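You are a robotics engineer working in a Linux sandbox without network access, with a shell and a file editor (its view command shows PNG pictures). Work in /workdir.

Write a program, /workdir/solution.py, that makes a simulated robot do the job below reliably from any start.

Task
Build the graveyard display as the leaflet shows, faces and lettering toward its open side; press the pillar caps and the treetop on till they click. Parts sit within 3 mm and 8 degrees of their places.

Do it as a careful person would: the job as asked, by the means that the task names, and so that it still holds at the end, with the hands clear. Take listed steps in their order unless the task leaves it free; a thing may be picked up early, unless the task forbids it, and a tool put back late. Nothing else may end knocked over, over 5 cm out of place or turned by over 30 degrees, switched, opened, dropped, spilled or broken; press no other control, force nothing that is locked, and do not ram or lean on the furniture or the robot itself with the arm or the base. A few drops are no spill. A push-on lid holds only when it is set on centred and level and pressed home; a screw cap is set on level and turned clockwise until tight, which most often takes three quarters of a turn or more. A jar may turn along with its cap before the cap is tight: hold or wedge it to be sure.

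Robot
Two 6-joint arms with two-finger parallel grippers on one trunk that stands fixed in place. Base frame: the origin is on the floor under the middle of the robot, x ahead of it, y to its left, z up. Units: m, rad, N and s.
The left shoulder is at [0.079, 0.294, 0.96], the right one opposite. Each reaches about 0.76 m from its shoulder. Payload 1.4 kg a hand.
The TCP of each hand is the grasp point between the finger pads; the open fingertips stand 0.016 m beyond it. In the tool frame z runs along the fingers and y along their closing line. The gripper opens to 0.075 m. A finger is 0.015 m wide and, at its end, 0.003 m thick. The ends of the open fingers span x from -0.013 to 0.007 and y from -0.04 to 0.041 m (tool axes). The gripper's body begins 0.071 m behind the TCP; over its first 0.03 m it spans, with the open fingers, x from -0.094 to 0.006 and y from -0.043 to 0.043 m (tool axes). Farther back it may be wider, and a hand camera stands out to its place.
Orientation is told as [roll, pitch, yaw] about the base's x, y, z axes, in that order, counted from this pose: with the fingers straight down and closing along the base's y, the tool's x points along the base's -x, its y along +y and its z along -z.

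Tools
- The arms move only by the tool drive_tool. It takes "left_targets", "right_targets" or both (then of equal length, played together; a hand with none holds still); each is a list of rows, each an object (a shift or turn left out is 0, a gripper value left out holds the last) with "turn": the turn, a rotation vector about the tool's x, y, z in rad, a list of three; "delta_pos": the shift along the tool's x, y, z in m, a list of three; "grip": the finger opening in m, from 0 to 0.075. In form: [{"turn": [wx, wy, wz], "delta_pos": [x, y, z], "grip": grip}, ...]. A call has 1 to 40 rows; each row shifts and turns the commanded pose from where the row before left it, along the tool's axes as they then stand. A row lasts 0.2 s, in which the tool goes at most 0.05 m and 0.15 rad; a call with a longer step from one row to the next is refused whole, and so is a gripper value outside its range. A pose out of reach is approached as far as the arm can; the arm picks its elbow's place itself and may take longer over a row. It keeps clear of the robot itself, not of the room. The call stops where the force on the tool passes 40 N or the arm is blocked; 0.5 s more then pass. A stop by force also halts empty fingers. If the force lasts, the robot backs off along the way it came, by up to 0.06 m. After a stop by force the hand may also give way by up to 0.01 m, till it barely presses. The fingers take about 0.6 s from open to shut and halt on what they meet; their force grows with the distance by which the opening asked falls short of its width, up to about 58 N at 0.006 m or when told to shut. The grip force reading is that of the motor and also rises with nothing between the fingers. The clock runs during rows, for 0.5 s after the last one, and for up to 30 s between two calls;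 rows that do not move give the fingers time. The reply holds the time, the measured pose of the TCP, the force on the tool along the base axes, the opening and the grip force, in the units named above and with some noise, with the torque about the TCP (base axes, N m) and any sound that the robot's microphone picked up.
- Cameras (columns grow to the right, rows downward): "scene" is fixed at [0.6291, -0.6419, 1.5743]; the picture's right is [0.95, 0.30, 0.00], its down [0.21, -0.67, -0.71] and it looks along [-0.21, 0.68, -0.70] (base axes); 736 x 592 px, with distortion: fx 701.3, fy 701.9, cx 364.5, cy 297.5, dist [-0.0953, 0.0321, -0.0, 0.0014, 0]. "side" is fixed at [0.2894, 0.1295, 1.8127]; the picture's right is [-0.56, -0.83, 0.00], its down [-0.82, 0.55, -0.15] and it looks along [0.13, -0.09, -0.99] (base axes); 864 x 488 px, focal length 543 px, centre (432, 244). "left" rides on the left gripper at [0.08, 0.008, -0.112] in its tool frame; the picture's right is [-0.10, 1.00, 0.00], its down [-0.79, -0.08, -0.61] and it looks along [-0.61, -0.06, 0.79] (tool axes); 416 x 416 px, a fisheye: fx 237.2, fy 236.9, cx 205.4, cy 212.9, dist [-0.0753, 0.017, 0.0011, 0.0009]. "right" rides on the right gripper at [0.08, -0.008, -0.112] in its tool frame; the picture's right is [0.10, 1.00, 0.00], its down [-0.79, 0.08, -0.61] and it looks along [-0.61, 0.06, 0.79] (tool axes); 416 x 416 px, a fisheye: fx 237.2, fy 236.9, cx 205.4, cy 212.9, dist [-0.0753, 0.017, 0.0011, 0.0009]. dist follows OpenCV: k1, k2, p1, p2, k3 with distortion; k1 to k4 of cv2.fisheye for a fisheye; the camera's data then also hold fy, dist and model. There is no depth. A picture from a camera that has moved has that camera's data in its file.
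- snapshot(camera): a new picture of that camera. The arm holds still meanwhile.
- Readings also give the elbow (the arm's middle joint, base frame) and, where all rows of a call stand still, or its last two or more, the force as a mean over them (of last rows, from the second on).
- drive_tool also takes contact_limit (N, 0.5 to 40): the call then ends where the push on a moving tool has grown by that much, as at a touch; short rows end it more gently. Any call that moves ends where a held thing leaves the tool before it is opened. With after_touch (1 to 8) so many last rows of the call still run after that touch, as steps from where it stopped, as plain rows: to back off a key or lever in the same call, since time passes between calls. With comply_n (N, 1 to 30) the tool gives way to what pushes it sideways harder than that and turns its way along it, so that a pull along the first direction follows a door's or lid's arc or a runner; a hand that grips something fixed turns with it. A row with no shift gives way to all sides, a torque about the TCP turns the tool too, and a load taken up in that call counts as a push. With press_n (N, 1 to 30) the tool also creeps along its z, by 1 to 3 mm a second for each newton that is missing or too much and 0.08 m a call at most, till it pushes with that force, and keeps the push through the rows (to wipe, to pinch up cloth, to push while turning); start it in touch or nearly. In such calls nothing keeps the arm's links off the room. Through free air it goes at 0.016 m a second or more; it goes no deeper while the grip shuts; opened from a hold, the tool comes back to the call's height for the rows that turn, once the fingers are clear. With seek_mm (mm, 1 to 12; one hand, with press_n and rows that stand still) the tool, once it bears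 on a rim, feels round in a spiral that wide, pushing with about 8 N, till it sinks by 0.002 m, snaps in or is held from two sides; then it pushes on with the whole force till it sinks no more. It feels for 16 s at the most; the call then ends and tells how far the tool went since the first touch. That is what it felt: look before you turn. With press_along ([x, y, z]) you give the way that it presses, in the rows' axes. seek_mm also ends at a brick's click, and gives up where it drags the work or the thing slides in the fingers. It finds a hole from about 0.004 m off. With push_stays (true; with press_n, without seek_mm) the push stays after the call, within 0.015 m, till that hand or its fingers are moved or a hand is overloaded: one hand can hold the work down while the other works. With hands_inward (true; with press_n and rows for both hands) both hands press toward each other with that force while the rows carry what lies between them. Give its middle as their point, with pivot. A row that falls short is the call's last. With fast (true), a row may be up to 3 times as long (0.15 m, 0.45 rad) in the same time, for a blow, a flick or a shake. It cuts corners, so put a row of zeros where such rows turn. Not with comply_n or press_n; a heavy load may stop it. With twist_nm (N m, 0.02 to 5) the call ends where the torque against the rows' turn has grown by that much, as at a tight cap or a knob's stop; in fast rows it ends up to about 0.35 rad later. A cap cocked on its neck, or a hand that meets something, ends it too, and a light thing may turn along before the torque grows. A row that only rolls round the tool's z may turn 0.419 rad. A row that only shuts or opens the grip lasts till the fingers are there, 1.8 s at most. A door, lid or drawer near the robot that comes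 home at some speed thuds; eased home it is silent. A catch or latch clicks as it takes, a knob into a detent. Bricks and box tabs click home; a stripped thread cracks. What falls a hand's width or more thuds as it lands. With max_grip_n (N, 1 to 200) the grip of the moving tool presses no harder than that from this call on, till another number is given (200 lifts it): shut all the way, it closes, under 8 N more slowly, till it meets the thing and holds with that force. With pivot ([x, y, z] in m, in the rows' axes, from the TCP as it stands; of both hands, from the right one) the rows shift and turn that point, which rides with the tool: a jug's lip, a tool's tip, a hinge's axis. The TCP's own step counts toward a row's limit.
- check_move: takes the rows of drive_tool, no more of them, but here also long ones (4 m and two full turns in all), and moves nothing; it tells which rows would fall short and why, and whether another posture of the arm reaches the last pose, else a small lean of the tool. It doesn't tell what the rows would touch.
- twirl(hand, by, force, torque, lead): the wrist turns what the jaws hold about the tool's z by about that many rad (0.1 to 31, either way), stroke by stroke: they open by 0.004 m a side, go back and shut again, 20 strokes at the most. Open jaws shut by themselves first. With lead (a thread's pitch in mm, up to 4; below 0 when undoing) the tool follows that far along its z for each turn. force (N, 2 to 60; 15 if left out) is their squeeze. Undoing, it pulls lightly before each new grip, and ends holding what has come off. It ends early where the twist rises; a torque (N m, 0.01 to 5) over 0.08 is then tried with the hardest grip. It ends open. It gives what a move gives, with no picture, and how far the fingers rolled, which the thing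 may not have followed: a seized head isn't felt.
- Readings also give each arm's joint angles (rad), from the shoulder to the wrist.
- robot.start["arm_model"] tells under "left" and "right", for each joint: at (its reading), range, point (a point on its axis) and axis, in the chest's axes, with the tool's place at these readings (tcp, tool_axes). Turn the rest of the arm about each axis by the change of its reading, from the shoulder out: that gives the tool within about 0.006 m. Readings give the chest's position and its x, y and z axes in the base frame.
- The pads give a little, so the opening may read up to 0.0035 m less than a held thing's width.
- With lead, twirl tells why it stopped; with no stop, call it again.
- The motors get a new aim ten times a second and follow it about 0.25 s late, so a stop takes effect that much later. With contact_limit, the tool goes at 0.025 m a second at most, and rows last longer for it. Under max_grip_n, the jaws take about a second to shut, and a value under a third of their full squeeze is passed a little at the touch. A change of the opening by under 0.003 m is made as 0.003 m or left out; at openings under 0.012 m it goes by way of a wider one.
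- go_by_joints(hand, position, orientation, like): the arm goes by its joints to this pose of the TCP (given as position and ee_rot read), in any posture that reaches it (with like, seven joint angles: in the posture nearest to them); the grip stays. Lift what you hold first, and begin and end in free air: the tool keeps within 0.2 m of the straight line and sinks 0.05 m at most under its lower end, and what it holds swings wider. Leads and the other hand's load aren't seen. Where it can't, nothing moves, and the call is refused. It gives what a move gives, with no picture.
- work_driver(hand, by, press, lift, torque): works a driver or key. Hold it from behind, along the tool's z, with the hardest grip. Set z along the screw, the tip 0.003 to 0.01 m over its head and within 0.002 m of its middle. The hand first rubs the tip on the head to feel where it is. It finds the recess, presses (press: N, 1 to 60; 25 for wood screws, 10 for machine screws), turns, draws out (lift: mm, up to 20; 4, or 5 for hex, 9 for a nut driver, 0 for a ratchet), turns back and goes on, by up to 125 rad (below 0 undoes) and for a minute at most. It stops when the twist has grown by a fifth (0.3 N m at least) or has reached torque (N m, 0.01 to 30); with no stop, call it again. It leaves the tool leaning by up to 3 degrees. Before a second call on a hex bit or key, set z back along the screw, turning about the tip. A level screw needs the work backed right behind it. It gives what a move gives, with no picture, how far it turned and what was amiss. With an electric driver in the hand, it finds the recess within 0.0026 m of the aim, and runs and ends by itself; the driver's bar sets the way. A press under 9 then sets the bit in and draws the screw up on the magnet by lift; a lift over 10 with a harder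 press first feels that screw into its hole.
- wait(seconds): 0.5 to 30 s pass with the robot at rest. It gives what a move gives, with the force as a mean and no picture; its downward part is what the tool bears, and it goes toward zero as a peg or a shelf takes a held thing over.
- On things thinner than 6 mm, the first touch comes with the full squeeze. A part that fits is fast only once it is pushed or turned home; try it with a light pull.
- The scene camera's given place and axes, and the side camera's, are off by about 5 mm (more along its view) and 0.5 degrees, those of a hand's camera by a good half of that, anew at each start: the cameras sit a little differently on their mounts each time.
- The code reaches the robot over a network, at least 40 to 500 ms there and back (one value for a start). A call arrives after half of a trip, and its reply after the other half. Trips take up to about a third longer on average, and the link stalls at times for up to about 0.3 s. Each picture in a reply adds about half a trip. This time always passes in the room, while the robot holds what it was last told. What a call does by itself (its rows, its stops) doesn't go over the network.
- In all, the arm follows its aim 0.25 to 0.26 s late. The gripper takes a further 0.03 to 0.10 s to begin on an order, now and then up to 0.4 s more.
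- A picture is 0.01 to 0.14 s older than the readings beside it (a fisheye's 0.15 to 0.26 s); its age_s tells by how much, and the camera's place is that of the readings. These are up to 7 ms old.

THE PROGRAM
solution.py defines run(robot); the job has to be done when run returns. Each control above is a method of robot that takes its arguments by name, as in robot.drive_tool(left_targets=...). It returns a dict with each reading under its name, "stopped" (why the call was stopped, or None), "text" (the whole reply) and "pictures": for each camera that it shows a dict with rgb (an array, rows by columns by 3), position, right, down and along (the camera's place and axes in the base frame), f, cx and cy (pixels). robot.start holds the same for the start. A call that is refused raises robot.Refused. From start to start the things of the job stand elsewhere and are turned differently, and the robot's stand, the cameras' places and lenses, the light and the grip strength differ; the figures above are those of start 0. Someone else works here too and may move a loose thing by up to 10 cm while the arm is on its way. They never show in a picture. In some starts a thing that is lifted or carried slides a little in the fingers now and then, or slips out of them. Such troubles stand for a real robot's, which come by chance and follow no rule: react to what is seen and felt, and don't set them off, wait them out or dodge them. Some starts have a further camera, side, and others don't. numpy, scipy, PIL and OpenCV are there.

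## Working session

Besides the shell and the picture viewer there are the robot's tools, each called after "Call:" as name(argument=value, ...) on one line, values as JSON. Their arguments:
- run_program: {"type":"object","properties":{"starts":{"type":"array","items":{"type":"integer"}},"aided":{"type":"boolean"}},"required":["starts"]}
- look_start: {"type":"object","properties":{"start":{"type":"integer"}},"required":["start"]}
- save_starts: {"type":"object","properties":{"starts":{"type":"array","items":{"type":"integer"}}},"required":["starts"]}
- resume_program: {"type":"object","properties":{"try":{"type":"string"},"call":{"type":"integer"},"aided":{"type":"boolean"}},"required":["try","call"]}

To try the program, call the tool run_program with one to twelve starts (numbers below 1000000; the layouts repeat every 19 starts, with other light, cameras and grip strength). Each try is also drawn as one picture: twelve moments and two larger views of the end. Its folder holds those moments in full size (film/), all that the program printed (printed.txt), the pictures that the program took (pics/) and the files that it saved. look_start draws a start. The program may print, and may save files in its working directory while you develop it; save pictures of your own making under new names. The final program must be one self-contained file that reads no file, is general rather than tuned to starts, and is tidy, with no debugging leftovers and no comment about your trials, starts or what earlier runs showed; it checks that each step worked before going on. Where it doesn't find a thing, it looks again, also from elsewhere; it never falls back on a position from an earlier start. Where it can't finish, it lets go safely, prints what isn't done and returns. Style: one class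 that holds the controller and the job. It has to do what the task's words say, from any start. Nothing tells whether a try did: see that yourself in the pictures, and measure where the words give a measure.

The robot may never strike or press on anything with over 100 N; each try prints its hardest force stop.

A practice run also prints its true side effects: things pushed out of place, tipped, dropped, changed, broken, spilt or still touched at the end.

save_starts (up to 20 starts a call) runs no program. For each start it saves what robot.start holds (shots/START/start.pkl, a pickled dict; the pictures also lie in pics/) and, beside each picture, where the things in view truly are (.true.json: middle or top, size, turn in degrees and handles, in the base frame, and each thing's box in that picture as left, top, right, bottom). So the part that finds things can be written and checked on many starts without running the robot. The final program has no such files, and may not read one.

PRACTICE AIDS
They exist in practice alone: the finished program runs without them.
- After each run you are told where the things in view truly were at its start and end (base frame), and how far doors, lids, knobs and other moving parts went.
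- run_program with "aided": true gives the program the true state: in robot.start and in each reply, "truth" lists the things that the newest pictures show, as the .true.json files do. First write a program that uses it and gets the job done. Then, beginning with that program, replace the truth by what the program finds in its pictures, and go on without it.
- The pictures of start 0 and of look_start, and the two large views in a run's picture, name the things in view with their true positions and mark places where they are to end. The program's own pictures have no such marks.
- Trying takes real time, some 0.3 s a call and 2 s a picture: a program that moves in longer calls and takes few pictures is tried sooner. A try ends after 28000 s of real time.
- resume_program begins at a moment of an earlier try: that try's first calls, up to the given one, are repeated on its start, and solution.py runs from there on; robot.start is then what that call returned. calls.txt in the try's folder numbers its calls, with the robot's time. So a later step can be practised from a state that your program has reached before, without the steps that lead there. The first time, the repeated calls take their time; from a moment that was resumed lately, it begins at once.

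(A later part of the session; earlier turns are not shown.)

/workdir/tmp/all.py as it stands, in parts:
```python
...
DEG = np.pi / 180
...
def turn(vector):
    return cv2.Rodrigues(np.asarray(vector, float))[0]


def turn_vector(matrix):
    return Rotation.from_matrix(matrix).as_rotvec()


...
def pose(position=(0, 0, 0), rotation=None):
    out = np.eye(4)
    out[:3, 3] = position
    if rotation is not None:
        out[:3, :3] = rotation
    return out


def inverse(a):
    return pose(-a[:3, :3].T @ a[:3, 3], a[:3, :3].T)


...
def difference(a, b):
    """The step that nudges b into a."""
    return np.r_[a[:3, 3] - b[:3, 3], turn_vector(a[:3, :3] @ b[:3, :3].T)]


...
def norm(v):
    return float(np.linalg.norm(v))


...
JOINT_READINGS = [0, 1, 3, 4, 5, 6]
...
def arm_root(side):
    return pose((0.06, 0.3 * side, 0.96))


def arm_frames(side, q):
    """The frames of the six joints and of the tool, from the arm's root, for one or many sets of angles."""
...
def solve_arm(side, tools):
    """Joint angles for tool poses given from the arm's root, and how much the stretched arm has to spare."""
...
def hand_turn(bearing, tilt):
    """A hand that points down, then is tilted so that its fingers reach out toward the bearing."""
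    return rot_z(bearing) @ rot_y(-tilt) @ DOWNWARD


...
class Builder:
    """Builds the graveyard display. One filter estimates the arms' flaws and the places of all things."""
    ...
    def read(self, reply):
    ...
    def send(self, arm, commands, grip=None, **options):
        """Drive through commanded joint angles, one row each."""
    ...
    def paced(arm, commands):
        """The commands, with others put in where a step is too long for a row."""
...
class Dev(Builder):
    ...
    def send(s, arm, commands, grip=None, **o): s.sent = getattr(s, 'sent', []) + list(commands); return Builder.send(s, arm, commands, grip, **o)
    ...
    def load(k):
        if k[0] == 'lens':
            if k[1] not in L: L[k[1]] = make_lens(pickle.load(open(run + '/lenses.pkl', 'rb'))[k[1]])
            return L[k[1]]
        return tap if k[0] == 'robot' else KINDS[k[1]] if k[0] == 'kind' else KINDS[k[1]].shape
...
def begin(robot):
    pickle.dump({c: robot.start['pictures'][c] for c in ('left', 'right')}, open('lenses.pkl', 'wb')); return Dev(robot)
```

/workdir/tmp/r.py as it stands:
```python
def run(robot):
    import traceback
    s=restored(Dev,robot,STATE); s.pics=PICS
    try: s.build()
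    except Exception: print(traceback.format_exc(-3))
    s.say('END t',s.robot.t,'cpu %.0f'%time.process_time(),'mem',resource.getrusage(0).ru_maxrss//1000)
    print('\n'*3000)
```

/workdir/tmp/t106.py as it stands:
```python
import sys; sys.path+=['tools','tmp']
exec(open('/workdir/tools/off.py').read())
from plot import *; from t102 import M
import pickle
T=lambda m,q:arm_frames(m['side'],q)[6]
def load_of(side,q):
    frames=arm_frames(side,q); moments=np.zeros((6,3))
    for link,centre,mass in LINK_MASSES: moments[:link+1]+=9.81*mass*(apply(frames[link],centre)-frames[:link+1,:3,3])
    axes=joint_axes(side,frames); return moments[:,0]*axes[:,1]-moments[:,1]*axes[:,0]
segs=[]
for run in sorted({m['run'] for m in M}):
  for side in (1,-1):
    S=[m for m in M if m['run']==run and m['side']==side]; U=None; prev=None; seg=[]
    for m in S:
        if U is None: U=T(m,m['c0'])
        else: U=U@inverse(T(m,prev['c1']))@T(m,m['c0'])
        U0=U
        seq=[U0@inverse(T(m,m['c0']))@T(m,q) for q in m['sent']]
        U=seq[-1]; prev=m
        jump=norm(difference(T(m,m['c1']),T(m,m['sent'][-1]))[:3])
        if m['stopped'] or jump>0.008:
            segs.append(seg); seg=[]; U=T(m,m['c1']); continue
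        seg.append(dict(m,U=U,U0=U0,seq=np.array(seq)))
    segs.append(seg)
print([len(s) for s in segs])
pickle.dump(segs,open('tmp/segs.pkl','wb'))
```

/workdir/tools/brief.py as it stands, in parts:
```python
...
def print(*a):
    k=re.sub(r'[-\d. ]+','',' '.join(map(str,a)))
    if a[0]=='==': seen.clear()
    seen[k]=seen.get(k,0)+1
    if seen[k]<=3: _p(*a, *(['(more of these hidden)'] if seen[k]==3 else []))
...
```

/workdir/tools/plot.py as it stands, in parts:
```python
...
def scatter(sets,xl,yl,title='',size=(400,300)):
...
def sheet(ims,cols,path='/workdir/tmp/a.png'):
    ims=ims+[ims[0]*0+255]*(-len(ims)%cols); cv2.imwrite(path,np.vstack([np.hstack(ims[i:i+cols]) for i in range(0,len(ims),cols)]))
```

View /workdir/tmp/a.png

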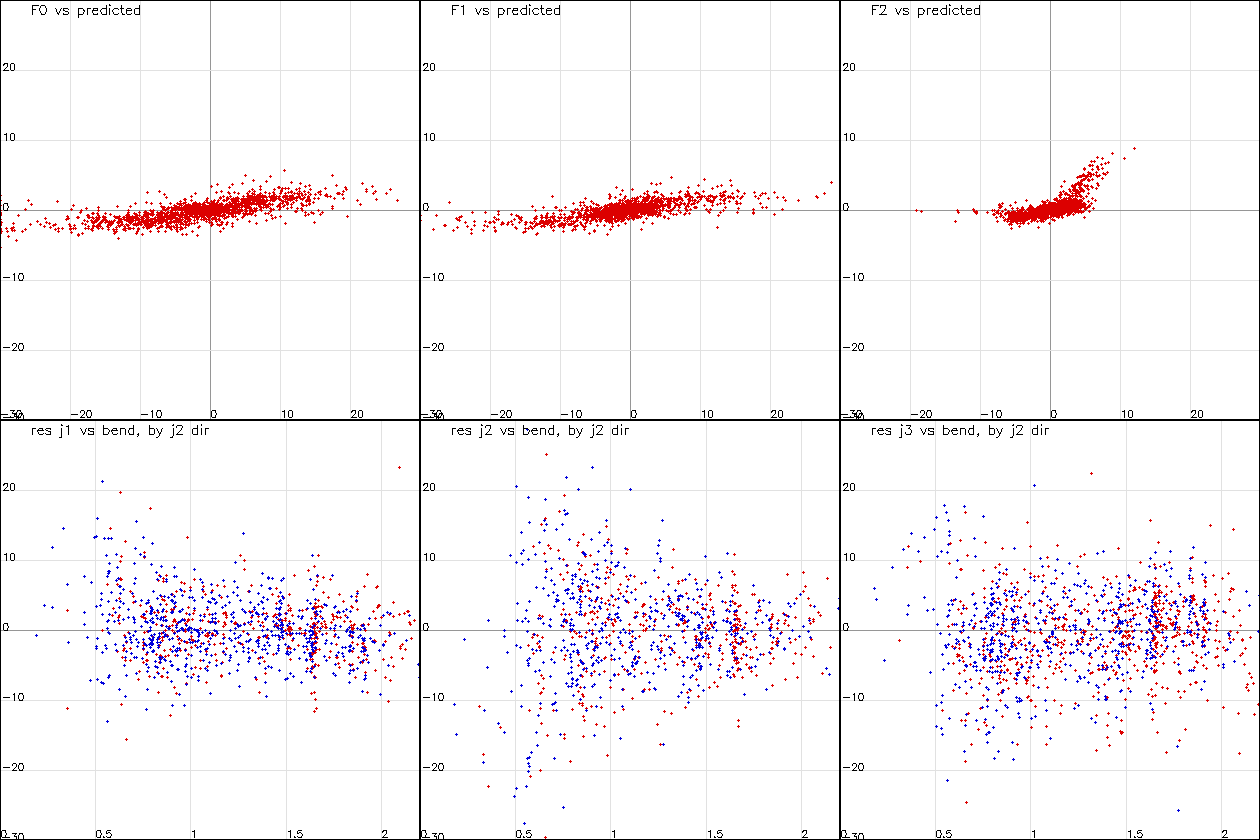

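```bash
cd /workdir && cat > tmp/t111.py <<'E'
import sys; sys.path+=['tools','tmp']
import numpy as np,pickle
from plot import *
np.set_printoptions(precision=2,suppress=True,linewidth=200)
R=pickle.load(open('tmp/R2.pkl','rb'))
for j in range(6):
    P=[]
    for k in sorted({r['k'] for r in R}):
        S=[r for r in R if r['k']==k and 'res' in r and np.isfinite(r['res'][j])]
        n=np.array([r['n'] for r in S]); q=np.array([r['a1'] for r in S]); v=np.array([r['res'][j] for r in S]); w=np.array([np.sign(r['run_'][j]) for r in S])
        a,b=np.triu_indices(len(S),1)
        P.append(np.c_[n[b]-n[a],np.linalg.norm(q[a]-q[b],axis=1),np.abs(q[a,j]-q[b,j]),v[a]-v[b],w[a]*w[b]])
    P=np.vstack(P); sd=lambda m:1.48*np.median(np.abs(P[m,3]))*1e3/2**.5 if m.sum()>15 else np.nan
    for s in (1,-1):
      print(j,s,'dn',np.array([sd((P[:,0]>=a)&(P[:,0]<b)&(P[:,4]==s)) for a,b in zip((1,2,4,8,16,32,64,200),(2,4,8,16,32,64,200,999))]),
       'dq(dn>30)',np.array([sd((P[:,1]>=a)&(P[:,1]<b)&(P[:,0]>30)&(P[:,4]==s)) for a,b in zip((0,.05,.2,.4,.8),(.05,.2,.4,.8,9))]),
       'dqj(dn<30)',np.array([sd((P[:,2]>=a)&(P[:,2]<b)&(P[:,0]<30)&(P[:,4]==s)) for a,b in zip((0,.005,.01,.02,.05,.1),(.005,.01,.02,.05,.1,9))]))
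E
python tmp/t111.py
```

```text
0 1 dn [ nan 1.8  1.67 2.18 2.22 2.25 2.34 3.14] dq(dn>30) [3.18 2.94 2.16 2.53 2.85] dqj(dn<30) [2.07 1.99 1.67 1.87 1.48 2.21]
0 -1 dn [ nan 2.04 1.96 2.31 2.35 2.25 2.36 3.05] dq(dn>30) [ nan 3.61 2.66 2.57 2.77] dqj(dn<30) [ nan  nan 1.68 2.   1.98 2.25]
1 1 dn [2.62 3.4  3.51 3.82 4.03 4.24 4.61 5.75] dq(dn>30) [3.64 3.95 6.05 5.62 5.14] dqj(dn<30) [2.96 3.57 3.86 3.76 3.63 4.05]
1 -1 dn [3.77 3.67 3.86 3.92 4.14 4.21 4.63 5.71] dq(dn>30) [3.54 3.81 6.01 5.49 5.13] dqj(dn<30) [3.99 3.46 4.51 4.56 3.73 3.89]
2 1 dn [6.88 6.08 6.08 6.57 6.83 7.35 8.28 9.37] dq(dn>30) [5.78 8.25 9.94 9.39 8.64] dqj(dn<30) [4.65 5.12 6.   7.33 7.49 6.95]
2 -1 dn [5.95 6.18 6.16 6.69 6.9  7.19 8.13 9.13] dq(dn>30) [9.76 7.87 9.53 9.29 8.42] dqj(dn<30) [6.63 7.6  7.34 5.56 6.55 6.9 ]
3 1 dn [4.5  5.7  5.85 6.05 6.06 6.36 6.99 7.78] dq(dn>30) [6.14 7.64 8.29 7.46 7.25] dqj(dn<30) [4.34 5.93 6.68 6.78 6.25 5.78]
3 -1 dn [5.49 5.82 5.7  6.21 6.11 6.44 7.03 7.7 ] dq(dn>30) [9.1  7.79 7.88 7.52 7.26] dqj(dn<30) [5.66 6.87 6.61 5.77 6.32 5.94]
4 1 dn [ nan 2.44 2.71 2.77 2.89 3.09 3.03 3.42] dq(dn>30) [2.77 2.88 3.06 3.15 3.28] dqj(dn<30) [2.02 4.43 2.66 2.86 3.17 3.16]
4 -1 dn [2.5  2.61 2.74 2.9  2.94 2.98 3.03 3.37] dq(dn>30) [3.69 2.8  3.01 3.19 3.23] dqj(dn<30) [2.09 2.69 3.3  2.57 2.8  3.11]
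5 1 dn [3.61 2.52 3.13 3.14 3.17 3.22 3.43 4.08] dq(dn>30) [2.49 2.58 2.84 3.94 3.83] dqj(dn<30) [1.99 3.98 3.75 2.74 4.2  3.42]
5 -1 dn [2.65 2.96 2.99 3.2  3.17 3.24 3.37 4.09] dq(dn>30) [3.78 2.25 3.06 3.83 3.81] dqj(dn<30) [2.89 2.55 4.1  2.54 3.53 3.4 ]
```

```bash
cd /workdir && cat > tmp/t112.py <<'E'
import sys; sys.path+=['tools','tmp']
import numpy as np,pickle
from plot import *
R=pickle.load(open('tmp/R2.pkl','rb'))
N=np.arange(5,900,0.25); ims=[]
for j in range(6):
    Pw=np.zeros(len(N)); Ph=np.zeros(len(N)); c=0
    for k in sorted({r['k'] for r in R}):
        S=[r for r in R if r['k']==k and 'res' in r and np.isfinite(r['res'][j])]
        q=np.array([r['a1'][j] for r in S]); v=np.clip([r['res'][j] for r in S],-.01,.01); v=v/v.std()
        E=np.exp(1j*N[:,None]*q); Pw+=np.abs(E@v)**2/len(q); Ph+=np.abs(E.sum(1))**2/len(q); c+=1
    ims.append(scatter([(N,Pw/c),(N,Ph/c)],(0,900),(0,20),f'j{j} red=res blue=hist',(700,300)))
    print(j,N[np.argsort(-Pw)[:5]],N[200:][np.argsort(-Ph[200:])[:5]])
sheet(ims,2)
E
python tmp/t112.py
```

```text
0 [  5.     5.25   5.5    5.75 669.  ] [153.   153.25 152.75  71.75  72.  ]
1 [16.25 16.5  16.   16.75 15.75] [128.75 129.   128.5  129.25 128.25]
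2 [8.5  8.75 8.25 9.   8.  ] [ 92.5   92.75 839.    93.    92.25]
3 [5.75 5.5  6.   5.25 6.25] [164.   164.25 164.5  163.75  61.75]
4 [16.5  16.25 16.75 16.   15.75] [161.   160.75 161.25 160.5  161.5 ]
5 [6.   6.25 5.75 6.5  5.5 ] [148.5  148.25 156.75 156.5  148.75]
```

View /workdir/tmp/a.png

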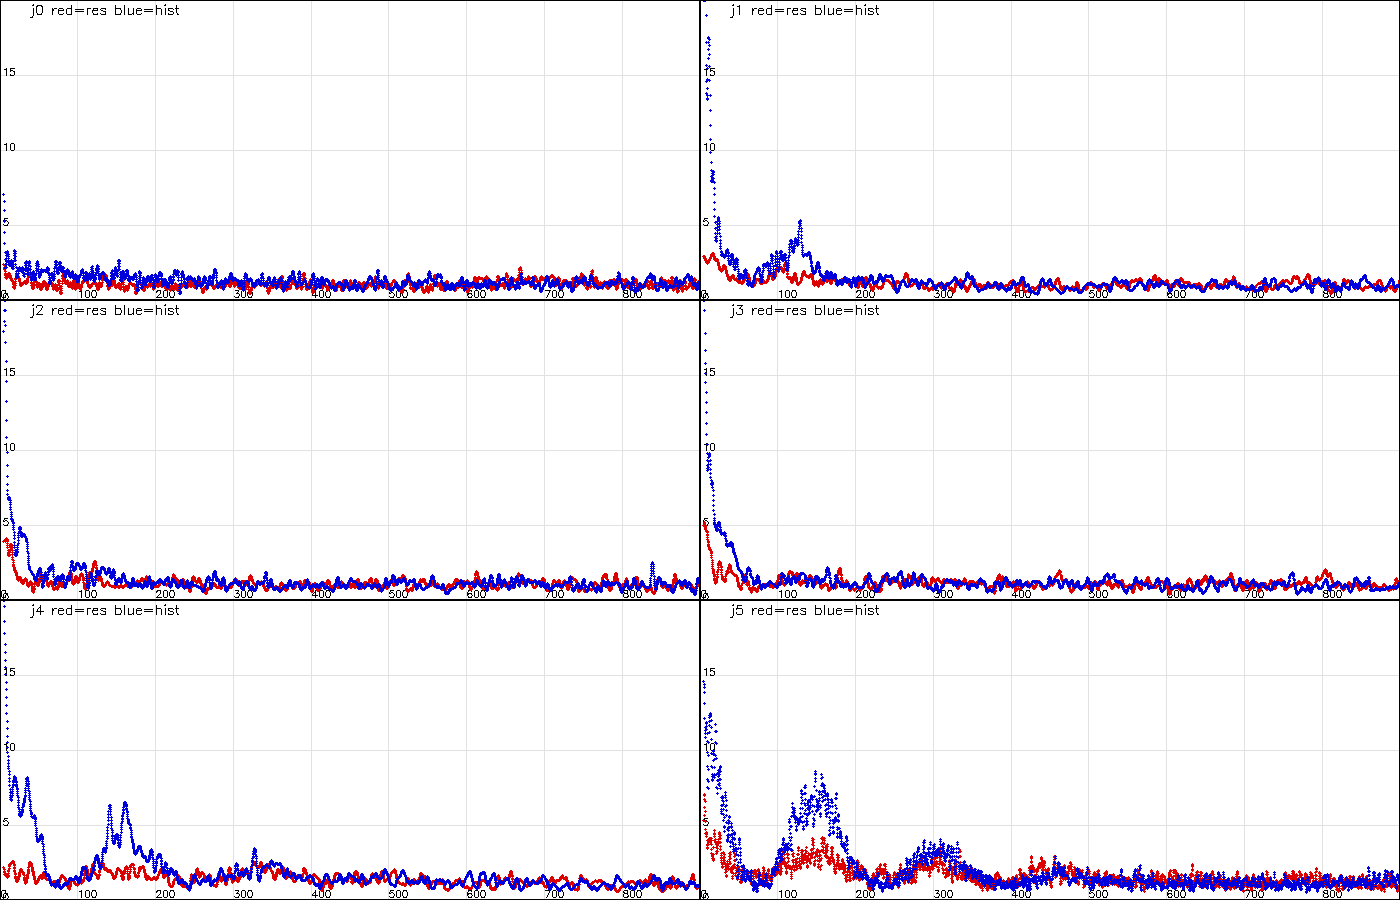

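```bash
cd /workdir && cat tools/mk.sh tmp/main.py tools/res.sh; cat > tmp/e30.py <<'E'

def run(robot):
    s = begin(robot); s.surveyed = True; arm = s.arms[0]; log = []
    def go(commands):
        r = s.send(arm, list(commands)); return r
    for tool in (pose((0.66, 0.3, 0.90), hand_turn(0, 35 * DEG)), pose((0.45, 0.3, 0.84), hand_turn(0, 10 * DEG))):
        q = solve_arm(1, inverse(arm_root(1)) @ tool)[0]; print(q)
        go(s.paced(arm, np.linspace(arm.command, q, 14)[1:]))
        hop = np.array([0.03, -0.07, 0.06, -0.05, 0.05, 0.05])
        ease = lambda n: np.sin(np.linspace(0, np.pi / 2, n + 1)[1:])[:, None]
        for name, n, rest, one, jitter in (('two8', 8, 1, 0, 0), ('one8', 8, 1, 1, 0), ('one3', 3, 2, 1, 0), ('one16', 16, 1, 1, 0), ('jit8', 8, 1, 1, .01), ('jit3', 3, 2, 1, .01)):
            for k in range(14):
                g = q + jitter * s.chance.normal(size=6)
                up = list(arm.command + ease(3) * (g + hop - arm.command)) + [g + hop]; down = list(g + hop - ease(n) * hop) + [g] * rest
                if not one: go(up)
                r = go(up * one + down)
                log.append((name, q, g, np.array(r['left_joint angles'])[JOINT_READINGS], np.array(r['left_position']), np.array(r['left_ee_rot']), arm.angles.copy()))
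        for k in range(8):
            r = go([arm.command]); log.append(('still', q, arm.command, np.array(r['left_joint angles'])[JOINT_READINGS], np.array(r['left_position']), np.array(r['left_ee_rot']), arm.angles.copy()))
    print(r['text'])
    pickle.dump(log, open('log.pkl', 'wb'))
E
tools/mk.sh tmp/e30.py
```

```text
#!/bin/bash
cd /workdir; (echo "import os; os.environ['OPENBLAS_NUM_THREADS']='1'"; cat src/[a-y]_*.py tools/dev.py $1) > /workdir/solution.py; python -m pyflakes solution.py 2>/dev/null | grep -i undefined; python -c "import ast;ast.parse(open('/workdir/solution.py').read())"
def run(robot):
    import traceback
    s=begin(robot); s.pics=False
    try: s.build()
    except BaseException: print(traceback.format_exc(-3))
    s.say('END t',s.robot.t,'cpu %.0f'%time.process_time(),'real %.0f'%(time.time()-T0),'mem',resource.getrusage(0).ru_maxrss//1000)
    print('\n'*3000)
#!/bin/bash
# res.sh RUN CALL [pics]
cd /workdir; (printf "STATE='/workdir/runs/$1/state_%04d.pkl'; PICS=${3:-False}\n" $2; cat tmp/r.py) > tmp/r2.py; ls runs/$1/state_$(printf %04d $2).pkl && tools/mk.sh tmp/r2.py
```

Call:
run_program(starts=[0,3])

```text
start 0: the program ran to its end; ended at 588 s after 214 calls; force stops 0; side effects: none; picture: runs/042_start0/film.png
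truly, at the start (base frame, m): display plinth middle [0.567, 0.063, 0.753], turned -90.0 degrees; stone pillar middle [0.355, 0.227, 0.772], turned 8.0 degrees; stone pillar middle [0.445, 0.305, 0.772], turned 159.0 degrees; stone pillar middle [0.509, 0.186, 0.772], turned 110.0 degrees; stone pillar middle [0.401, 0.273, 0.772], turned 6.0 degrees; fence panel middle [0.635, 0.255, 0.766], turned -90.0 degrees; fence panel middle [0.597, 0.255, 0.766], turned -90.0 degrees; fence panel middle [0.559, 0.255, 0.766], turned -90.0 degrees; headstone middle [0.524, -0.148, 0.767], turned -7.0 degrees; stone cross middle [0.6, -0.141, 0.773], turned -90.0 degrees; tree trunk middle [0.6, -0.195, 0.78], turned -90.0 degrees; moss mound middle [0.517, -0.09, 0.753], turned -38.0 degrees; orange model pumpkin middle [0.456, -0.201, 0.755], turned -29.0 degrees; yellow model pumpkin middle [0.404, 0.213, 0.752], turned -120.0 degrees; model ghost middle [0.388, -0.084, 0.76], turned -57.0 degrees; tiny doll middle [0.715, -0.146, 0.762], turned -45.0 degrees
truly, at the end (base frame, m): display plinth middle [0.567, 0.063, 0.753], turned -90.0 degrees; stone pillar middle [0.355, 0.227, 0.772], turned 8.0 degrees; stone pillar middle [0.445, 0.305, 0.772], turned 159.0 degrees; stone pillar middle [0.509, 0.186, 0.772], turned 110.0 degrees; stone pillar middle [0.401, 0.273, 0.772], turned 6.0 degrees; fence panel middle [0.635, 0.255, 0.766], turned -90.0 degrees; fence panel middle [0.597, 0.255, 0.766], turned -90.0 degrees; fence panel middle [0.559, 0.255, 0.766], turned -90.0 degrees; headstone middle [0.524, -0.148, 0.767], turned -7.0 degrees; stone cross middle [0.6, -0.141, 0.773], turned -90.0 degrees; tree trunk middle [0.6, -0.195, 0.78], turned -90.0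 degrees; moss mound middle [0.517, -0.09, 0.753], turned -38.0 degrees; orange model pumpkin middle [0.456, -0.201, 0.755], turned -29.0 degrees; yellow model pumpkin middle [0.404, 0.213, 0.752], turned -120.0 degrees; model ghost middle [0.388, -0.084, 0.76], turned -57.0 degrees; tiny doll middle [0.715, -0.146, 0.762], turned -45.0 degrees
[-0.    1.04  0.66  0.83  1.57 -0.  ]
[-0.    0.56  1.66  0.75  1.57 -0.  ]
t: 588.3
left_position: [0.4567, 0.2968, 0.8449]
left_ee_rot: [0.0, -0.207, -0.002]
left_ft_force: [-2.2, -0.1, -1.0]
left_mean force: [-1.58, -0.04, 0.52]
left_ft_torque: [0.05, -0.03, 0.01]
left_finger_gap: 0.0749
left_grip_force: 0.1
left_joint angles: [0.009, 0.546, 0.0, 1.656, 0.731, 1.573, 0.005]
left_elbow: [0.217, 0.2992, 1.1858]
right_position: [0.2815, -0.4332, 1.015]
right_ee_rot: [-0.004, 0.007, -0.004]
right_ft_force: [0.0, -0.4, 0.5]
right_mean force: [0.15, -0.04, -0.33]
right_ft_torque: [-0.02, 0.0, 0.0]
right_finger_gap: 0.0749
right_grip_force: 0.0
right_joint angles: [-0.463, 0.106, 0.0, 1.574, 1.466, 1.578, -0.459]
right_elbow: [0.1032, -0.321, 1.2231]
left joints allow a turn about the tool's z of: [2.094, -2.094]
chest position: [0.0001, 0.0001, 0.96]
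chest axes: [[1.0, 0.0, 0.0], [0.0, 1.0, 0.0], [0.0, 0.0, 1.0]]

start 3: the program ran to its end; ended at 595 s after 214 calls; force stops 0; side effects: none; picture: runs/042_start3/film.png
truly, at the start (base frame, m): display plinth middle [0.494, 0.046, 0.753], turned -89.0 degrees; stone pillar middle [0.405, 0.186, 0.772], turned -5.0 degrees; stone pillar middle [0.285, 0.21, 0.772], turned -171.0 degrees; stone pillar middle [0.321, 0.288, 0.772], turned -166.0 degrees; stone pillar middle [0.267, 0.292, 0.772], turned 152.0 degrees; fence panel middle [0.535, 0.255, 0.766], turned -90.0 degrees; fence panel middle [0.497, 0.255, 0.766], turned -90.0 degrees; fence panel middle [0.459, 0.255, 0.766], turned -90.0 degrees; headstone middle [0.425, -0.131, 0.767], turned 92.0 degrees; stone cross middle [0.5, -0.141, 0.773], turned -90.0 degrees; tree trunk middle [0.5, -0.195, 0.78], turned -90.0 degrees; moss mound middle [0.274, -0.113, 0.753], turned -52.0 degrees; orange model pumpkin middle [0.325, -0.113, 0.755], turned -89.0 degrees; yellow model pumpkin middle [0.403, -0.198, 0.752], turned -156.0 degrees; model ghost middle [0.368, -0.076, 0.76], turned -90.0 degrees; tiny doll middle [0.572, -0.122, 0.762], turned -49.0 degrees
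truly, at the end (base frame, m): display plinth middle [0.494, 0.046, 0.753], turned -89.0 degrees; stone pillar middle [0.405, 0.186, 0.772], turned -5.0 degrees; stone pillar middle [0.285, 0.21, 0.772], turned -171.0 degrees; stone pillar middle [0.321, 0.288, 0.772], turned -166.0 degrees; stone pillar middle [0.267, 0.292, 0.772], turned 152.0 degrees; fence panel middle [0.535, 0.255, 0.766], turned -90.0 degrees; fence panel middle [0.497, 0.255, 0.766], turned -90.0 degrees; fence panel middle [0.459, 0.255, 0.766], turned -90.0 degrees; headstone middle [0.425, -0.131, 0.767], turned 92.0 degrees; stone cross middle [0.5, -0.141, 0.773], turned -90.0 degrees; tree trunk middle [0.5, -0.195, 0.78], turned -90.0 degrees; moss mound middle [0.274, -0.113, 0.753], turned -52.0 degrees; orange model pumpkin middle [0.325, -0.113, 0.755], turned -89.0 degrees; yellow model pumpkin middle [0.403, -0.198, 0.752], turned -156.0 degrees; model ghost middle [0.368, -0.076, 0.76], turned -90.0 degrees; tiny doll middle [0.572, -0.122, 0.762], turned -49.0 degrees
[-0.    1.04  0.66  0.83  1.57 -0.  ]
[-0.    0.56  1.66  0.75  1.57 -0.  ]
t: 595.0
left_position: [0.4566, 0.297, 0.8455]
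left_ee_rot: [0.0, -0.213, 0.002]
left_ft_force: [-1.1, -0.6, -0.1]
left_mean force: [-1.47, -0.23, 0.11]
left_ft_torque: [-0.01, -0.01, 0.0]
left_finger_gap: 0.075
left_grip_force: 0.0
left_joint angles: [0.007, 0.541, 0.0, 1.663, 0.724, 1.573, 0.009]
left_elbow: [0.2159, 0.2989, 1.1859]
right_position: [0.2712, -0.0487, 0.993]
right_ee_rot: [0.002, -0.017, 0.002]
right_ft_force: [0.4, 0.1, 0.4]
right_mean force: [0.57, 0.36, 0.19]
right_ft_torque: [0.02, 0.0, 0.02]
right_finger_gap: 0.075
right_grip_force: 0.1
right_joint angles: [0.784, 0.325, 0.0, 1.391, 1.414, 1.581, 0.78]
right_elbow: [0.1342, -0.2269, 1.21]
left joints allow a turn about the tool's z of: [2.094, -2.094]
chest position: [-0.0, -0.0001, 0.96]
chest axes: [[1.0, 0.0, 0.0], [0.0, 1.0, 0.0], [0.0, 0.0, 1.0]]
```

```bash
cd /workdir && cat > tmp/t113.py <<'E'
import pickle,numpy as np,itertools
np.set_printoptions(precision=2,suppress=True,linewidth=200)
for st in (0,3):
    L=pickle.load(open(f'runs/042_start{st}/log.pkl','rb'))
    for key,G in itertools.groupby(L,lambda l:(l[0],round(l[1][1],2))):
        G=list(G); e=np.array([l[2]-l[3] for l in G])*1e3; p=np.array([l[4] for l in G])*1e3
        print(st,key,'mean',e.mean(0),'sd',e.std(0),'pos sd',p.std(0) if 'jit' not in key[0] else '')
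L=pickle.load(open(f'runs/042_start0/log.pkl','rb'))
for l in L[:28]+L[84:92]: print(l[0],(l[2]-l[3])*1e3,l[4]*1e3)
E
python tmp/t113.py
```

```text
0 ('two8', np.float64(1.04)) mean [-4.57 14.47 -5.04  3.44 -9.85 -9.5 ] sd [1.35 3.67 7.35 3.6  2.74 2.26] pos sd [0.7  0.46 1.3 ]
0 ('one8', np.float64(1.04)) mean [ -6.57  20.04 -13.68   4.87  -7.85 -11.86] sd [1.12 3.62 5.45 2.83 2.55 2.61] pos sd [0.62 0.42 1.24]
0 ('one3', np.float64(1.04)) mean [ -9.36  30.4  -32.04  14.16  -7.99  -9.79] sd [ 2.58  9.   16.63  9.06  2.18  1.37] pos sd [0.91 1.16 1.61]
0 ('one16', np.float64(1.04)) mean [ -9.5   40.61 -47.18  18.87  -9.28 -11.43] sd [1.8  4.53 7.29 5.33 2.22 2.85] pos sd [0.36 0.83 0.9 ]
0 ('jit8', np.float64(1.04)) mean [ -7.95  37.87 -40.47  13.94  -8.    -9.58] sd [ 1.28  7.64 11.45  7.5   2.94  2.5 ] pos sd 
0 ('jit3', np.float64(1.04)) mean [ -7.01  39.2  -40.43  14.57  -7.67  -9.66] sd [1.29 4.5  6.41 4.41 2.22 2.26] pos sd 
0 ('still', np.float64(1.04)) mean [ -7.13  31.3  -28.9   10.41  -6.11  -5.28] sd [0.97 0.   0.   0.   0.   0.  ] pos sd [0.   0.1  0.08]
0 ('two8', np.float64(0.56)) mean [ -7.79  27.51 -22.15   7.62  -9.63  -7.79] sd [1.32 3.06 2.99 2.6  1.72 2.11] pos sd [0.36 0.43 0.56]
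0 ('one8', np.float64(0.56)) mean [ -7.43  27.37 -20.29   7.34 -12.06  -7.21] sd [1.12 2.27 2.7  2.94 1.92 1.97] pos sd [0.4  0.28 0.34]
0 ('one3', np.float64(0.56)) mean [ -7.36  26.15 -18.72  10.77 -13.35  -6.36] sd [1.76 2.1  3.   4.32 2.77 1.91] pos sd [0.56 0.33 0.73]
0 ('one16', np.float64(0.56)) mean [ -8.71  23.87 -20.86  18.2  -14.99  -5.79] sd [0.96 3.06 2.32 3.12 2.86 1.78] pos sd [0.61 0.48 0.86]
0 ('jit8', np.float64(0.56)) mean [ -8.91  18.19 -18.17  20.24 -15.44  -5.18] sd [1.66 3.1  4.57 3.59 1.87 1.84] pos sd 
0 ('jit3', np.float64(0.56)) mean [ -8.99  17.24 -15.8   18.07 -15.59  -7.23] sd [1.65 2.3  3.52 3.72 2.04 2.13] pos sd 
0 ('still', np.float64(0.56)) mean [ -7.08  14.81 -11.92  15.51 -11.77  -3.03] sd [0.   0.   0.97 0.   0.   0.  ] pos sd [0.11 0.08 0.05]
3 ('two8', np.float64(1.04)) mean [ -5.57  19.33 -13.75   9.8   -8.28  -8.29] sd [ 1.59  6.68 12.8   7.78  1.91  2.74] pos sd [0.68 0.69 1.43]
3 ('one8', np.float64(1.04)) mean [ -7.14  26.83 -28.11  15.66  -7.06 -10.93] sd [1.77 4.64 6.54 5.12 3.04 2.4 ] pos sd [0.49 0.62 1.32]
3 ('one3', np.float64(1.04)) mean [-10.36  37.68 -45.9   25.16  -5.92 -10.  ] sd [ 1.11 10.18 18.55  9.6   1.79  1.51] pos sd [1.28 0.71 1.73]
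3 ('one16', np.float64(1.04)) mean [-10.5   41.33 -52.47  22.01  -7.56  -9.79] sd [1.4  2.19 5.22 3.31 3.04 1.57] pos sd [0.52 0.64 1.31]
3 ('jit8', np.float64(1.04)) mean [ -8.67  41.94 -48.97  19.8   -7.65 -10.37] sd [1.33 3.07 5.58 4.56 2.76 2.92] pos sd 
3 ('jit3', np.float64(1.04)) mean [ -7.23  45.55 -51.01  24.5   -5.52  -7.66] sd [ 0.88  4.78 10.81  5.76  1.95  2.07] pos sd 
3 ('still', np.float64(1.04)) mean [ -6.63  45.3  -57.27  26.41  -6.11  -9.66] sd [0.66 0.   0.48 0.   0.   0.48] pos sd [0.07 0.09 0.05]
3 ('two8', np.float64(0.56)) mean [ -8.    29.01 -24.86   8.91  -7.7   -6.43] sd [1.6  2.64 3.26 2.56 2.67 2.06] pos sd [0.42 0.43 0.4 ]
3 ('one8', np.float64(0.56)) mean [ -8.21  29.23 -21.72   8.34 -10.13  -5.93] sd [1.66 2.96 3.84 3.97 1.87 2.22] pos sd [0.29 0.43 0.46]
3 ('one3', np.float64(0.56)) mean [ -7.86  27.37 -18.79   9.2   -9.63  -6.29] sd [1.6  2.96 4.3  4.07 1.72 2.08] pos sd [0.38 0.49 0.59]
3 ('one16', np.float64(0.56)) mean [ -8.64  24.87 -21.72  17.91 -11.2   -4.43] sd [1.11 3.69 4.07 3.2  1.85 1.55] pos sd [0.67 0.36 0.7 ]
3 ('jit8', np.float64(0.56)) mean [ -9.55  23.33 -22.88  22.81 -14.08  -5.75] sd [1.61 3.5  4.77 4.26 1.71 1.86] pos sd 
3 ('jit3', np.float64(0.56)) mean [ -9.49  17.96 -15.94  18.71 -12.8   -6.16] sd [1.47 2.28 3.53 3.47 2.46 2.36] pos sd 
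3 ('still', np.float64(0.56)) mean [ -5.08  20.31 -19.67  23.01 -11.77  -7.03] sd [0.   0.87 0.87 0.5  0.   0.  ] pos sd [0.12 0.08 0.03]
two8 [-3.   12.68  0.17  2.87 -9.2  -7.  ] [661.6 298.6 907.4]
two8 [ -5.    12.68   0.17  -2.13 -12.2  -12.  ] [660.3 298.6 907.4]
two8 [ -5.    19.68 -16.83  11.87 -10.2   -9.  ] [660.3 297.9 906.8]
two8 [-3.    7.68  7.17 -2.13 -5.2  -9.  ] [660.9 298.2 906.7]
two8 [ -5.    12.68   0.17   2.87 -14.2   -9.  ] [661.7 298.6 907.7]
two8 [-3.   13.68  4.17  0.87 -7.2  -7.  ] [661.6 298.2 909.8]
two8 [ -5.    19.68 -16.83   5.87  -9.2  -10.  ] [659.6 298.1 906.1]
two8 [ -5.    15.68  -4.83   5.87 -12.2  -12.  ] [661.1 298.6 908. ]
two8 [ -7.    19.68 -16.83   7.87 -14.2  -12.  ] [659.6 297.7 905.7]
two8 [ -5.     8.68  -2.83   2.87 -10.2   -5.  ] [660.3 297.7 904.3]
two8 [ -7.    17.68  -6.83   4.87 -12.2  -10.  ] [660.7 297.  908.7]
two8 [ -3.    13.68  -6.83   2.87  -7.2  -12.  ] [660.1 298.  906. ]
two8 [ -3.    15.68  -7.83   2.87  -7.2  -12.  ] [659.9 298.  906.8]
two8 [-5.   12.68 -2.83  0.87 -7.2  -7.  ] [660.1 297.5 906.7]
one8 [ -7.    22.68 -13.83   7.87 -12.2  -16.  ] [660.5 297.3 909.1]
one8 [-5.   17.68 -9.83  2.87 -5.2  -9.  ] [659.4 297.9 906.4]
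one8 [ -7.    13.68  -4.83   2.87 -10.2  -16.  ] [660.2 296.9 906.7]
one8 [-5.   12.68 -0.83 -2.13 -5.2  -9.  ] [660.1 297.2 906.7]
one8 [ -9.    24.68 -18.83   7.87 -12.2  -12.  ] [659.6 296.4 908.6]
one8 [ -5.    22.68 -14.83   7.87  -7.2  -12.  ] [659.8 297.4 908.8]
one8 [ -5.    17.68 -11.83   5.87  -7.2  -10.  ] [660.1 297.4 906.6]
one8 [ -7.    22.68 -18.83   5.87 -10.2  -10.  ] [659.  296.7 907.7]
one8 [ -7.    19.68 -13.83   4.87  -7.2  -12.  ] [659.1 296.9 906.6]
one8 [ -7.    24.68 -16.83   5.87 -10.2  -16.  ] [659.4 296.9 908.9]
one8 [ -7.    22.68 -16.83   4.87  -5.2   -9.  ] [658.9 296.7 907.5]
one8 [ -7.    20.68 -16.83   4.87  -5.2   -9.  ] [658.8 296.7 906.5]
one8 [ -7.    20.68 -21.83   7.87  -5.2  -12.  ] [658.4 296.4 904.8]
one8 [ -7.    17.68 -11.83   0.87  -7.2  -14.  ] [658.7 296.6 905.8]
still [ -8.38  31.3  -28.9   10.41  -6.11  -5.28] [654.7 301.9 902.9]
still [ -8.38  31.3  -28.9   10.41  -6.11  -5.28] [654.7 302.  902.9]
still [ -8.38  31.3  -28.9   10.41  -6.11  -5.28] [654.7 302.  902.8]
still [ -6.38  31.3  -28.9   10.41  -6.11  -5.28] [654.7 302.1 902.8]
still [ -6.38  31.3  -28.9   10.41  -6.11  -5.28] [654.7 302.1 902.8]
still [ -6.38  31.3  -28.9   10.41  -6.11  -5.28] [654.7 302.1 902.7]
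still [ -6.38  31.3  -28.9   10.41  -6.11  -5.28] [654.7 302.2 902.7]
still [ -6.38  31.3  -28.9   10.41  -6.11  -5.28] [654.7 302.2 902.7]
```

```bash
cd /workdir && sed -n 1,5p runs/042_start0/calls.txt | cut -c1-700; ls runs/042_start0; cat > tmp/t114.py <<'E'
import sys; sys.path+=['tools','tmp']
exec(open('/workdir/tools/off.py').read())
from plot import *
import pickle
T=lambda q:arm_frames(1,q)[6]
def cycles():
    chance=np.random.default_rng(0); out=[]; cmd=None
    for tool in (pose((0.66, 0.3, 0.90), hand_turn(0, 35 * DEG)), pose((0.45, 0.3, 0.84), hand_turn(0, 10 * DEG))):
        q = solve_arm(1, inverse(arm_root(1)) @ tool)[0]
        if cmd is not None: out.append(([cmd]+Builder.paced(Record(command=cmd,side=1),np.linspace(cmd,q,14)[1:]),False))
        cmd=q
        hop = np.array([0.03, -0.07, 0.06, -0.05, 0.05, 0.05])
        ease = lambda n: np.sin(np.linspace(0, np.pi / 2, n + 1)[1:])[:, None]
        for name, n, rest, one, jitter in (('two8', 8, 1, 0, 0), ('one8', 8, 1, 1, 0), ('one3', 3, 2, 1, 0), ('one16', 16, 1, 1, 0), ('jit8', 8, 1, 1, .01), ('jit3', 3, 2, 1, .01)):
            for k in range(14):
                g = q + jitter * chance.normal(size=6)
                up = list(cmd + ease(3) * (g + hop - cmd)) + [g + hop]; down = list(g + hop - ease(n) * hop) + [g] * rest
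                if not one: out.append(([cmd]+up,False)); cmd=up[-1]
                out.append(([cmd]+up*one+down,True)); cmd=g
        for k in range(8): out.append(([cmd,cmd],True))
    return out
C=cycles()
def sim(dp,dr):
    U=T(C[0][0][0]); D=[]
    for qs,logged in C:
        for a,b in zip(qs,qs[1:]):
            st=inverse(T(a))@T(b); U=U@pose(st[:3,3].round(dp),turn(turn_vector(st[:3,:3]).round(dr)))
        if logged: D.append(difference(U,T(qs[-1]))*1e3)
    return np.array(D)
obs=[]
for st in (0,3):
    L=pickle.load(open(f'runs/042_start{st}/log.pkl','rb')); obs.append(np.array([difference(T(l[6]),T(l[2]))*1e3 for l in L]))
n=np.arange(len(obs[0])); sims=[sim(4,4),sim(4,3),sim(5,3)]
sheet([scatter([(n,o[:,k]-o[:14,k].mean()) for o in obs]+[(n,s[:,k]) for s in sims],(0,190),(-15,15) if k<3 else (-30,30),f'{k} red,blue=obs green=4,4 orange=4,3 purple=5,3',(650,300)) for k in range(6)],2)
E
python tmp/t114.py
```

```text
1 3.4 s drive_tool
2 4.9 s drive_tool
3 7.4 s drive_tool
4 8.9 s drive_tool
5 11.3 s drive_tool
calls.txt
film
film.png
lenses.pkl
log.pkl
pics
printed.txt
solution.py
```

View /workdir/tmp/a.png

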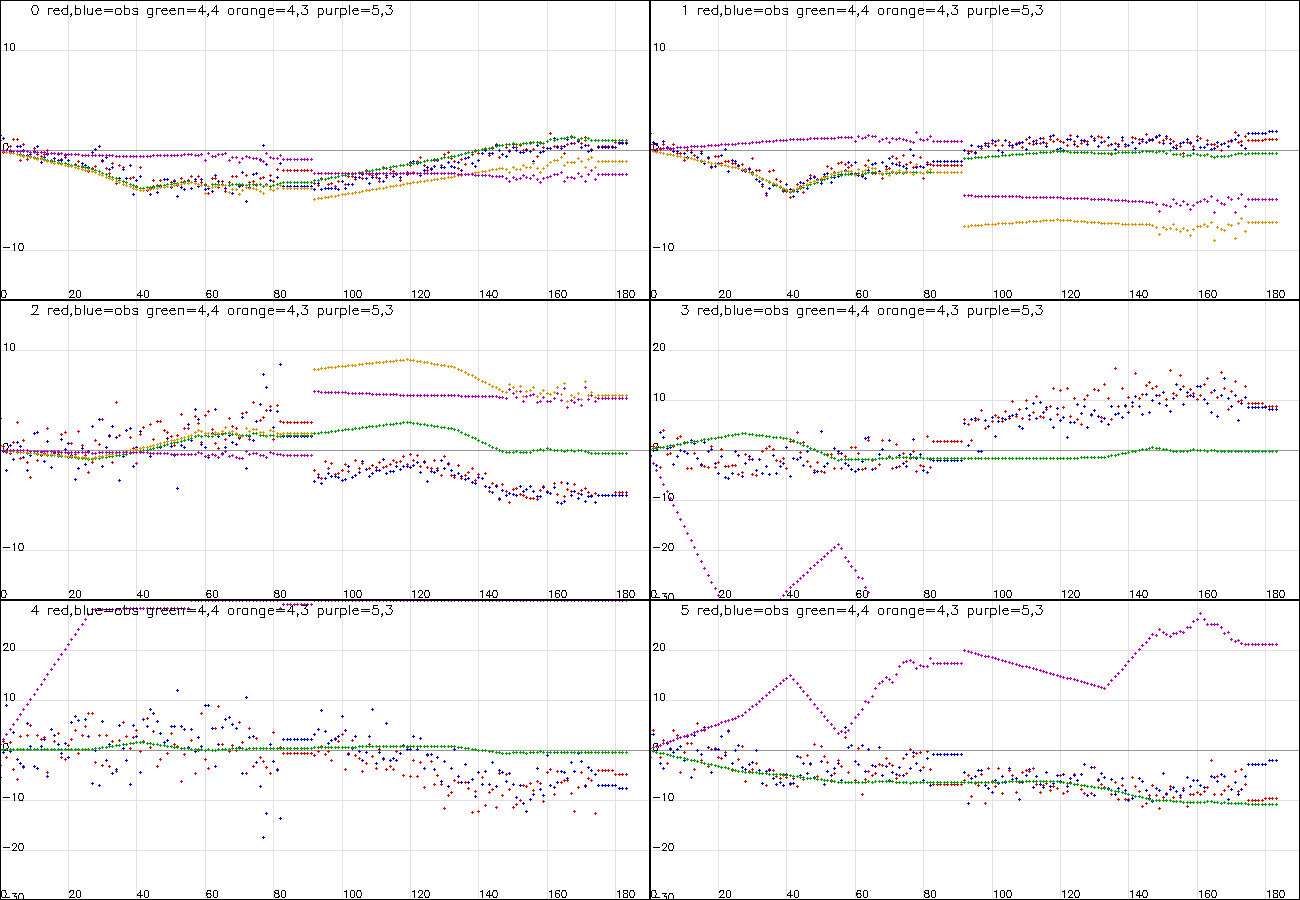

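```bash
cd /workdir && python - <<'E'
s=open('tmp/t106.py').read()
s=s.replace("""        seq=[U0@inverse(T(m,m['c0']))@T(m,q) for q in m['sent']]
""","""        seq=[]; V=U0; qs=[m['c0']]+list(m['sent'])
        for a,b in zip(qs,qs[1:]):
            st=inverse(T(m,a))@T(m,b); V=V@pose(st[:3,3].round(7).round(4),turn(turn_vector(st[:3,:3]).round(7).round(4))); seq.append(V)
""")
open('tmp/t106.py','w').write(s)
E
python tmp/t106.py && python tmp/t107.py && python tmp/t108.py && python tmp/t111.py && python tmp/t109.py
```

```text
[260, 266, 130, 132, 405, 0, 0, 1, 163, 334, 230, 3, 438, 3, 239, 699, 194, 207, 197, 361, 123]
start0 1 260 D [ 0.34  1.19 -0.77 -0.53 -2.19 -6.17] sd [1.81 4.97 5.95 5.94 2.76 3.84]
      4.5 0.0 0.0 | 1.9 1.6 -0.3 | 4.4 1.2 -0.7 | 10.3 2.7 0.3 | 10.8 -1.8 6.5 | 8.5 0.0 0.0
start0 -1 266 D [ 0.38 -0.38  1.25 -3.    0.71 -1.86] sd [1.81 2.97 5.08 4.94 3.99 3.51]
      3.7 0.0 0.0 | 3.6 1.4 -0.3 | -1.1 2.4 -0.7 | 11.8 0.5 -0.3 | 8.5 4.4 -2.7 | 8.8 0.0 0.0
start1 1 130 D [ 0.91  0.74 -0.43  1.68 -3.56 -1.22] sd [ 3.58  5.79 10.4   6.86  2.44  3.4 ]
      4.4 0.0 0.0 | 3.3 1.3 -0.3 | -3.9 2.1 -0.2 | 8.5 -0.3 -13.1 | 10.4 7.2 -9.2 | 8.4 0.0 0.0
start1 -1 132 D [-0.38  0.14 -0.21 -1.33 -1.5  -1.73] sd [2.24 3.74 6.69 5.31 2.59 3.78]
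      4.0 0.0 0.0 | 2.9 1.5 -0.2 | 10.3 -0.1 -1.1 | 11.2 3.2 -2.0 | 8.1 -2.0 -6.4 | 9.4 0.0 0.0
start10 1 405 D [ 0.47  0.4  -0.55 -5.    0.49 -1.03] sd [1.25 3.98 7.21 7.12 3.03 4.48]
      4.0 0.0 0.0 | 10.3 0.8 -0.5 | 16.3 -1.2 -0.1 | 12.2 -5.2 -6.8 | 9.4 -0.3 7.8 | 8.3 0.0 0.0
start10 -1 163 D [-0.73  0.15 -0.5   0.13 -1.38 -2.19] sd [1.66 2.83 5.13 5.86 3.08 2.86]
      3.1 0.0 0.0 | 5.1 1.2 -0.2 | -2.4 2.4 -0.9 | 10.3 1.2 -2.1 | 8.2 -2.2 -3.9 | 7.9 0.0 0.0
start13 1 334 D [ 0.23  0.98 -0.79 -4.88  0.37 -0.99] sd [1.7  3.3  4.8  4.18 3.07 3.11]
      4.8 0.0 0.0 | 4.8 1.4 -0.4 | 7.4 0.3 0.3 | 10.0 -0.3 -7.7 | 12.0 -5.3 7.4 | 9.6 0.0 0.0
start13 -1 230 D [ 0.19 -0.43 -1.05 -0.48 -5.93  1.15] sd [2.13 3.26 4.69 4.92 3.56 3.28]
      4.3 0.0 0.0 | 5.0 1.3 -0.1 | 3.5 1.2 -0.8 | 7.9 1.3 -1.7 | 7.9 9.3 3.3 | 7.5 0.0 0.0
start16 1 438 D [ 2.07  1.39  1.64 -0.99  1.02 -3.68] sd [2.71 5.55 9.65 8.44 2.99 4.08]
      4.9 0.0 0.0 | 7.7 1.0 -0.1 | 8.7 0.3 0.6 | 10.4 -2.6 -2.4 | 10.1 -3.1 -3.3 | 7.2 0.0 0.0
start16 -1 239 D [-1.09 -0.08 -0.1   1.38  1.46  0.99] sd [1.51 3.3  5.62 5.01 2.65 2.94]
      4.9 0.0 0.0 | 4.4 1.4 -0.4 | 10.2 0.1 -0.7 | 11.7 -0.6 -3.6 | 9.3 4.8 2.6 | 7.8 0.0 0.0
start18 1 699 D [-1.66 -0.34  0.05  2.68  1.68  3.37] sd [3.61 5.43 7.78 7.1  3.56 4.75]
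      3.9 0.0 0.0 | 2.5 1.5 -0.1 | -9.1 4.0 -2.7 | 10.1 5.0 2.2 | 9.4 1.1 -12.2 | 6.8 0.0 0.0
start18 -1 194 D [ 0.4  -0.47  0.19 -1.8  -0.18 -0.55] sd [2.09 3.19 6.89 6.01 2.26 2.77]
      3.4 0.0 0.0 | 5.3 1.3 -0.5 | 7.5 0.6 -0.1 | 8.4 1.5 -4.1 | 7.5 8.6 1.2 | 6.2 0.0 0.0
start3 1 207 D [ 0.4  -0.05 -1.13  0.69 -0.7   0.74] sd [1.7  3.71 5.88 5.11 2.08 2.66]
      3.8 0.0 0.0 | 6.1 1.1 -0.3 | 2.3 1.3 -1.0 | 10.8 -2.2 -0.1 | 8.1 1.1 -0.5 | 8.0 0.0 0.0
start3 -1 197 D [ 1.07 -0.84  0.07 -0.    0.51  2.22] sd [1.87 3.7  6.16 5.6  3.05 3.31]
      3.8 0.0 0.0 | 5.8 1.3 -0.4 | 3.8 1.1 -0.3 | 9.9 -2.2 -2.0 | 10.0 4.2 3.3 | 6.3 0.0 0.0
start6 1 361 D [ 1.45  1.21 -0.94 -4.42 -0.   -3.1 ] sd [1.45 4.45 7.24 6.42 2.93 2.75]
      4.2 0.0 0.0 | 9.2 0.8 -0.5 | 18.9 -2.4 0.4 | 9.5 -0.7 0.3 | 8.4 3.8 1.5 | 7.2 0.0 0.0
start6 -1 123 D [-0.02 -0.56 -0.7  -1.03  0.98  0.03] sd [1.82 3.26 5.37 5.23 2.98 2.65]
      5.2 0.0 0.0 | 2.9 1.5 -0.4 | 2.7 1.4 -0.7 | 10.4 2.1 3.4 | 7.7 6.3 -6.1 | 8.6 0.0 0.0
0 1 dn [ nan 2.07 1.78 1.94 2.11 2.09 2.04 2.44] dq(dn>30) [3.18 2.33 1.89 2.02 2.3 ] dqj(dn<30) [1.91 2.   1.44 1.79 1.46 2.13]
0 -1 dn [ nan 2.07 2.11 2.06 2.13 2.07 2.16 2.35] dq(dn>30) [ nan 2.87 2.25 2.2  2.29] dqj(dn<30) [ nan  nan 1.63 1.92 1.83 2.14]
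1 1 dn [2.64 3.35 3.45 3.73 3.87 4.01 4.25 5.44] dq(dn>30) [3.39 3.79 5.19 5.24 4.84] dqj(dn<30) [2.81 3.56 3.85 3.59 3.41 3.93]
1 -1 dn [3.76 3.7  3.73 3.81 3.99 4.01 4.25 5.42] dq(dn>30) [3.   3.33 5.27 5.16 4.83] dqj(dn<30) [3.81 3.26 4.4  4.4  3.51 3.82]
2 1 dn [7.39 5.98 5.87 6.3  6.48 6.8  7.27 8.63] dq(dn>30) [5.35 7.72 8.43 8.77 7.87] dqj(dn<30) [4.53 4.89 6.04 6.93 7.26 6.47]
2 -1 dn [5.92 6.03 6.1  6.45 6.58 6.64 7.11 8.49] dq(dn>30) [9.38 6.93 8.35 8.67 7.68] dqj(dn<30) [6.55 8.09 6.89 5.29 6.49 6.6 ]
3 1 dn [4.31 5.55 5.62 5.89 5.89 6.07 6.5  7.16] dq(dn>30) [6.02 7.62 8.04 7.13 6.69] dqj(dn<30) [4.46 6.08 6.54 6.68 6.05 5.53]
3 -1 dn [5.35 5.71 5.49 5.87 5.87 6.13 6.56 7.09] dq(dn>30) [8.37 7.5  7.72 7.19 6.7 ] dqj(dn<30) [5.33 6.63 6.38 5.73 6.22 5.61]
4 1 dn [ nan 2.48 2.77 2.77 2.94 3.05 3.07 3.5 ] dq(dn>30) [2.8  2.9  3.06 3.31 3.33] dqj(dn<30) [2.01 4.47 2.61 2.94 3.16 3.15]
4 -1 dn [2.56 2.61 2.76 2.89 2.93 2.91 3.1  3.46] dq(dn>30) [3.67 2.82 2.88 3.26 3.31] dqj(dn<30) [2.06 2.86 3.32 2.57 2.85 3.1 ]
5 1 dn [3.75 2.59 3.11 2.98 3.08 3.19 3.32 3.91] dq(dn>30) [2.36 2.49 2.68 3.8  3.7 ] dqj(dn<30) [2.   3.89 3.6  2.72 4.47 3.29]
5 -1 dn [2.66 2.92 2.92 3.04 3.12 3.23 3.24 3.87] dq(dn>30) [3.58 2.2  2.98 3.81 3.63] dqj(dn<30) [3.05 2.56 4.07 2.46 3.47 3.3 ]
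2025
[[ 1.   -0.58  0.38]
 [-0.58  1.   -0.75]
 [ 0.38 -0.75  1.  ]]
cart [0.85 0.38 1.05 1.47 3.56 0.  ]
```

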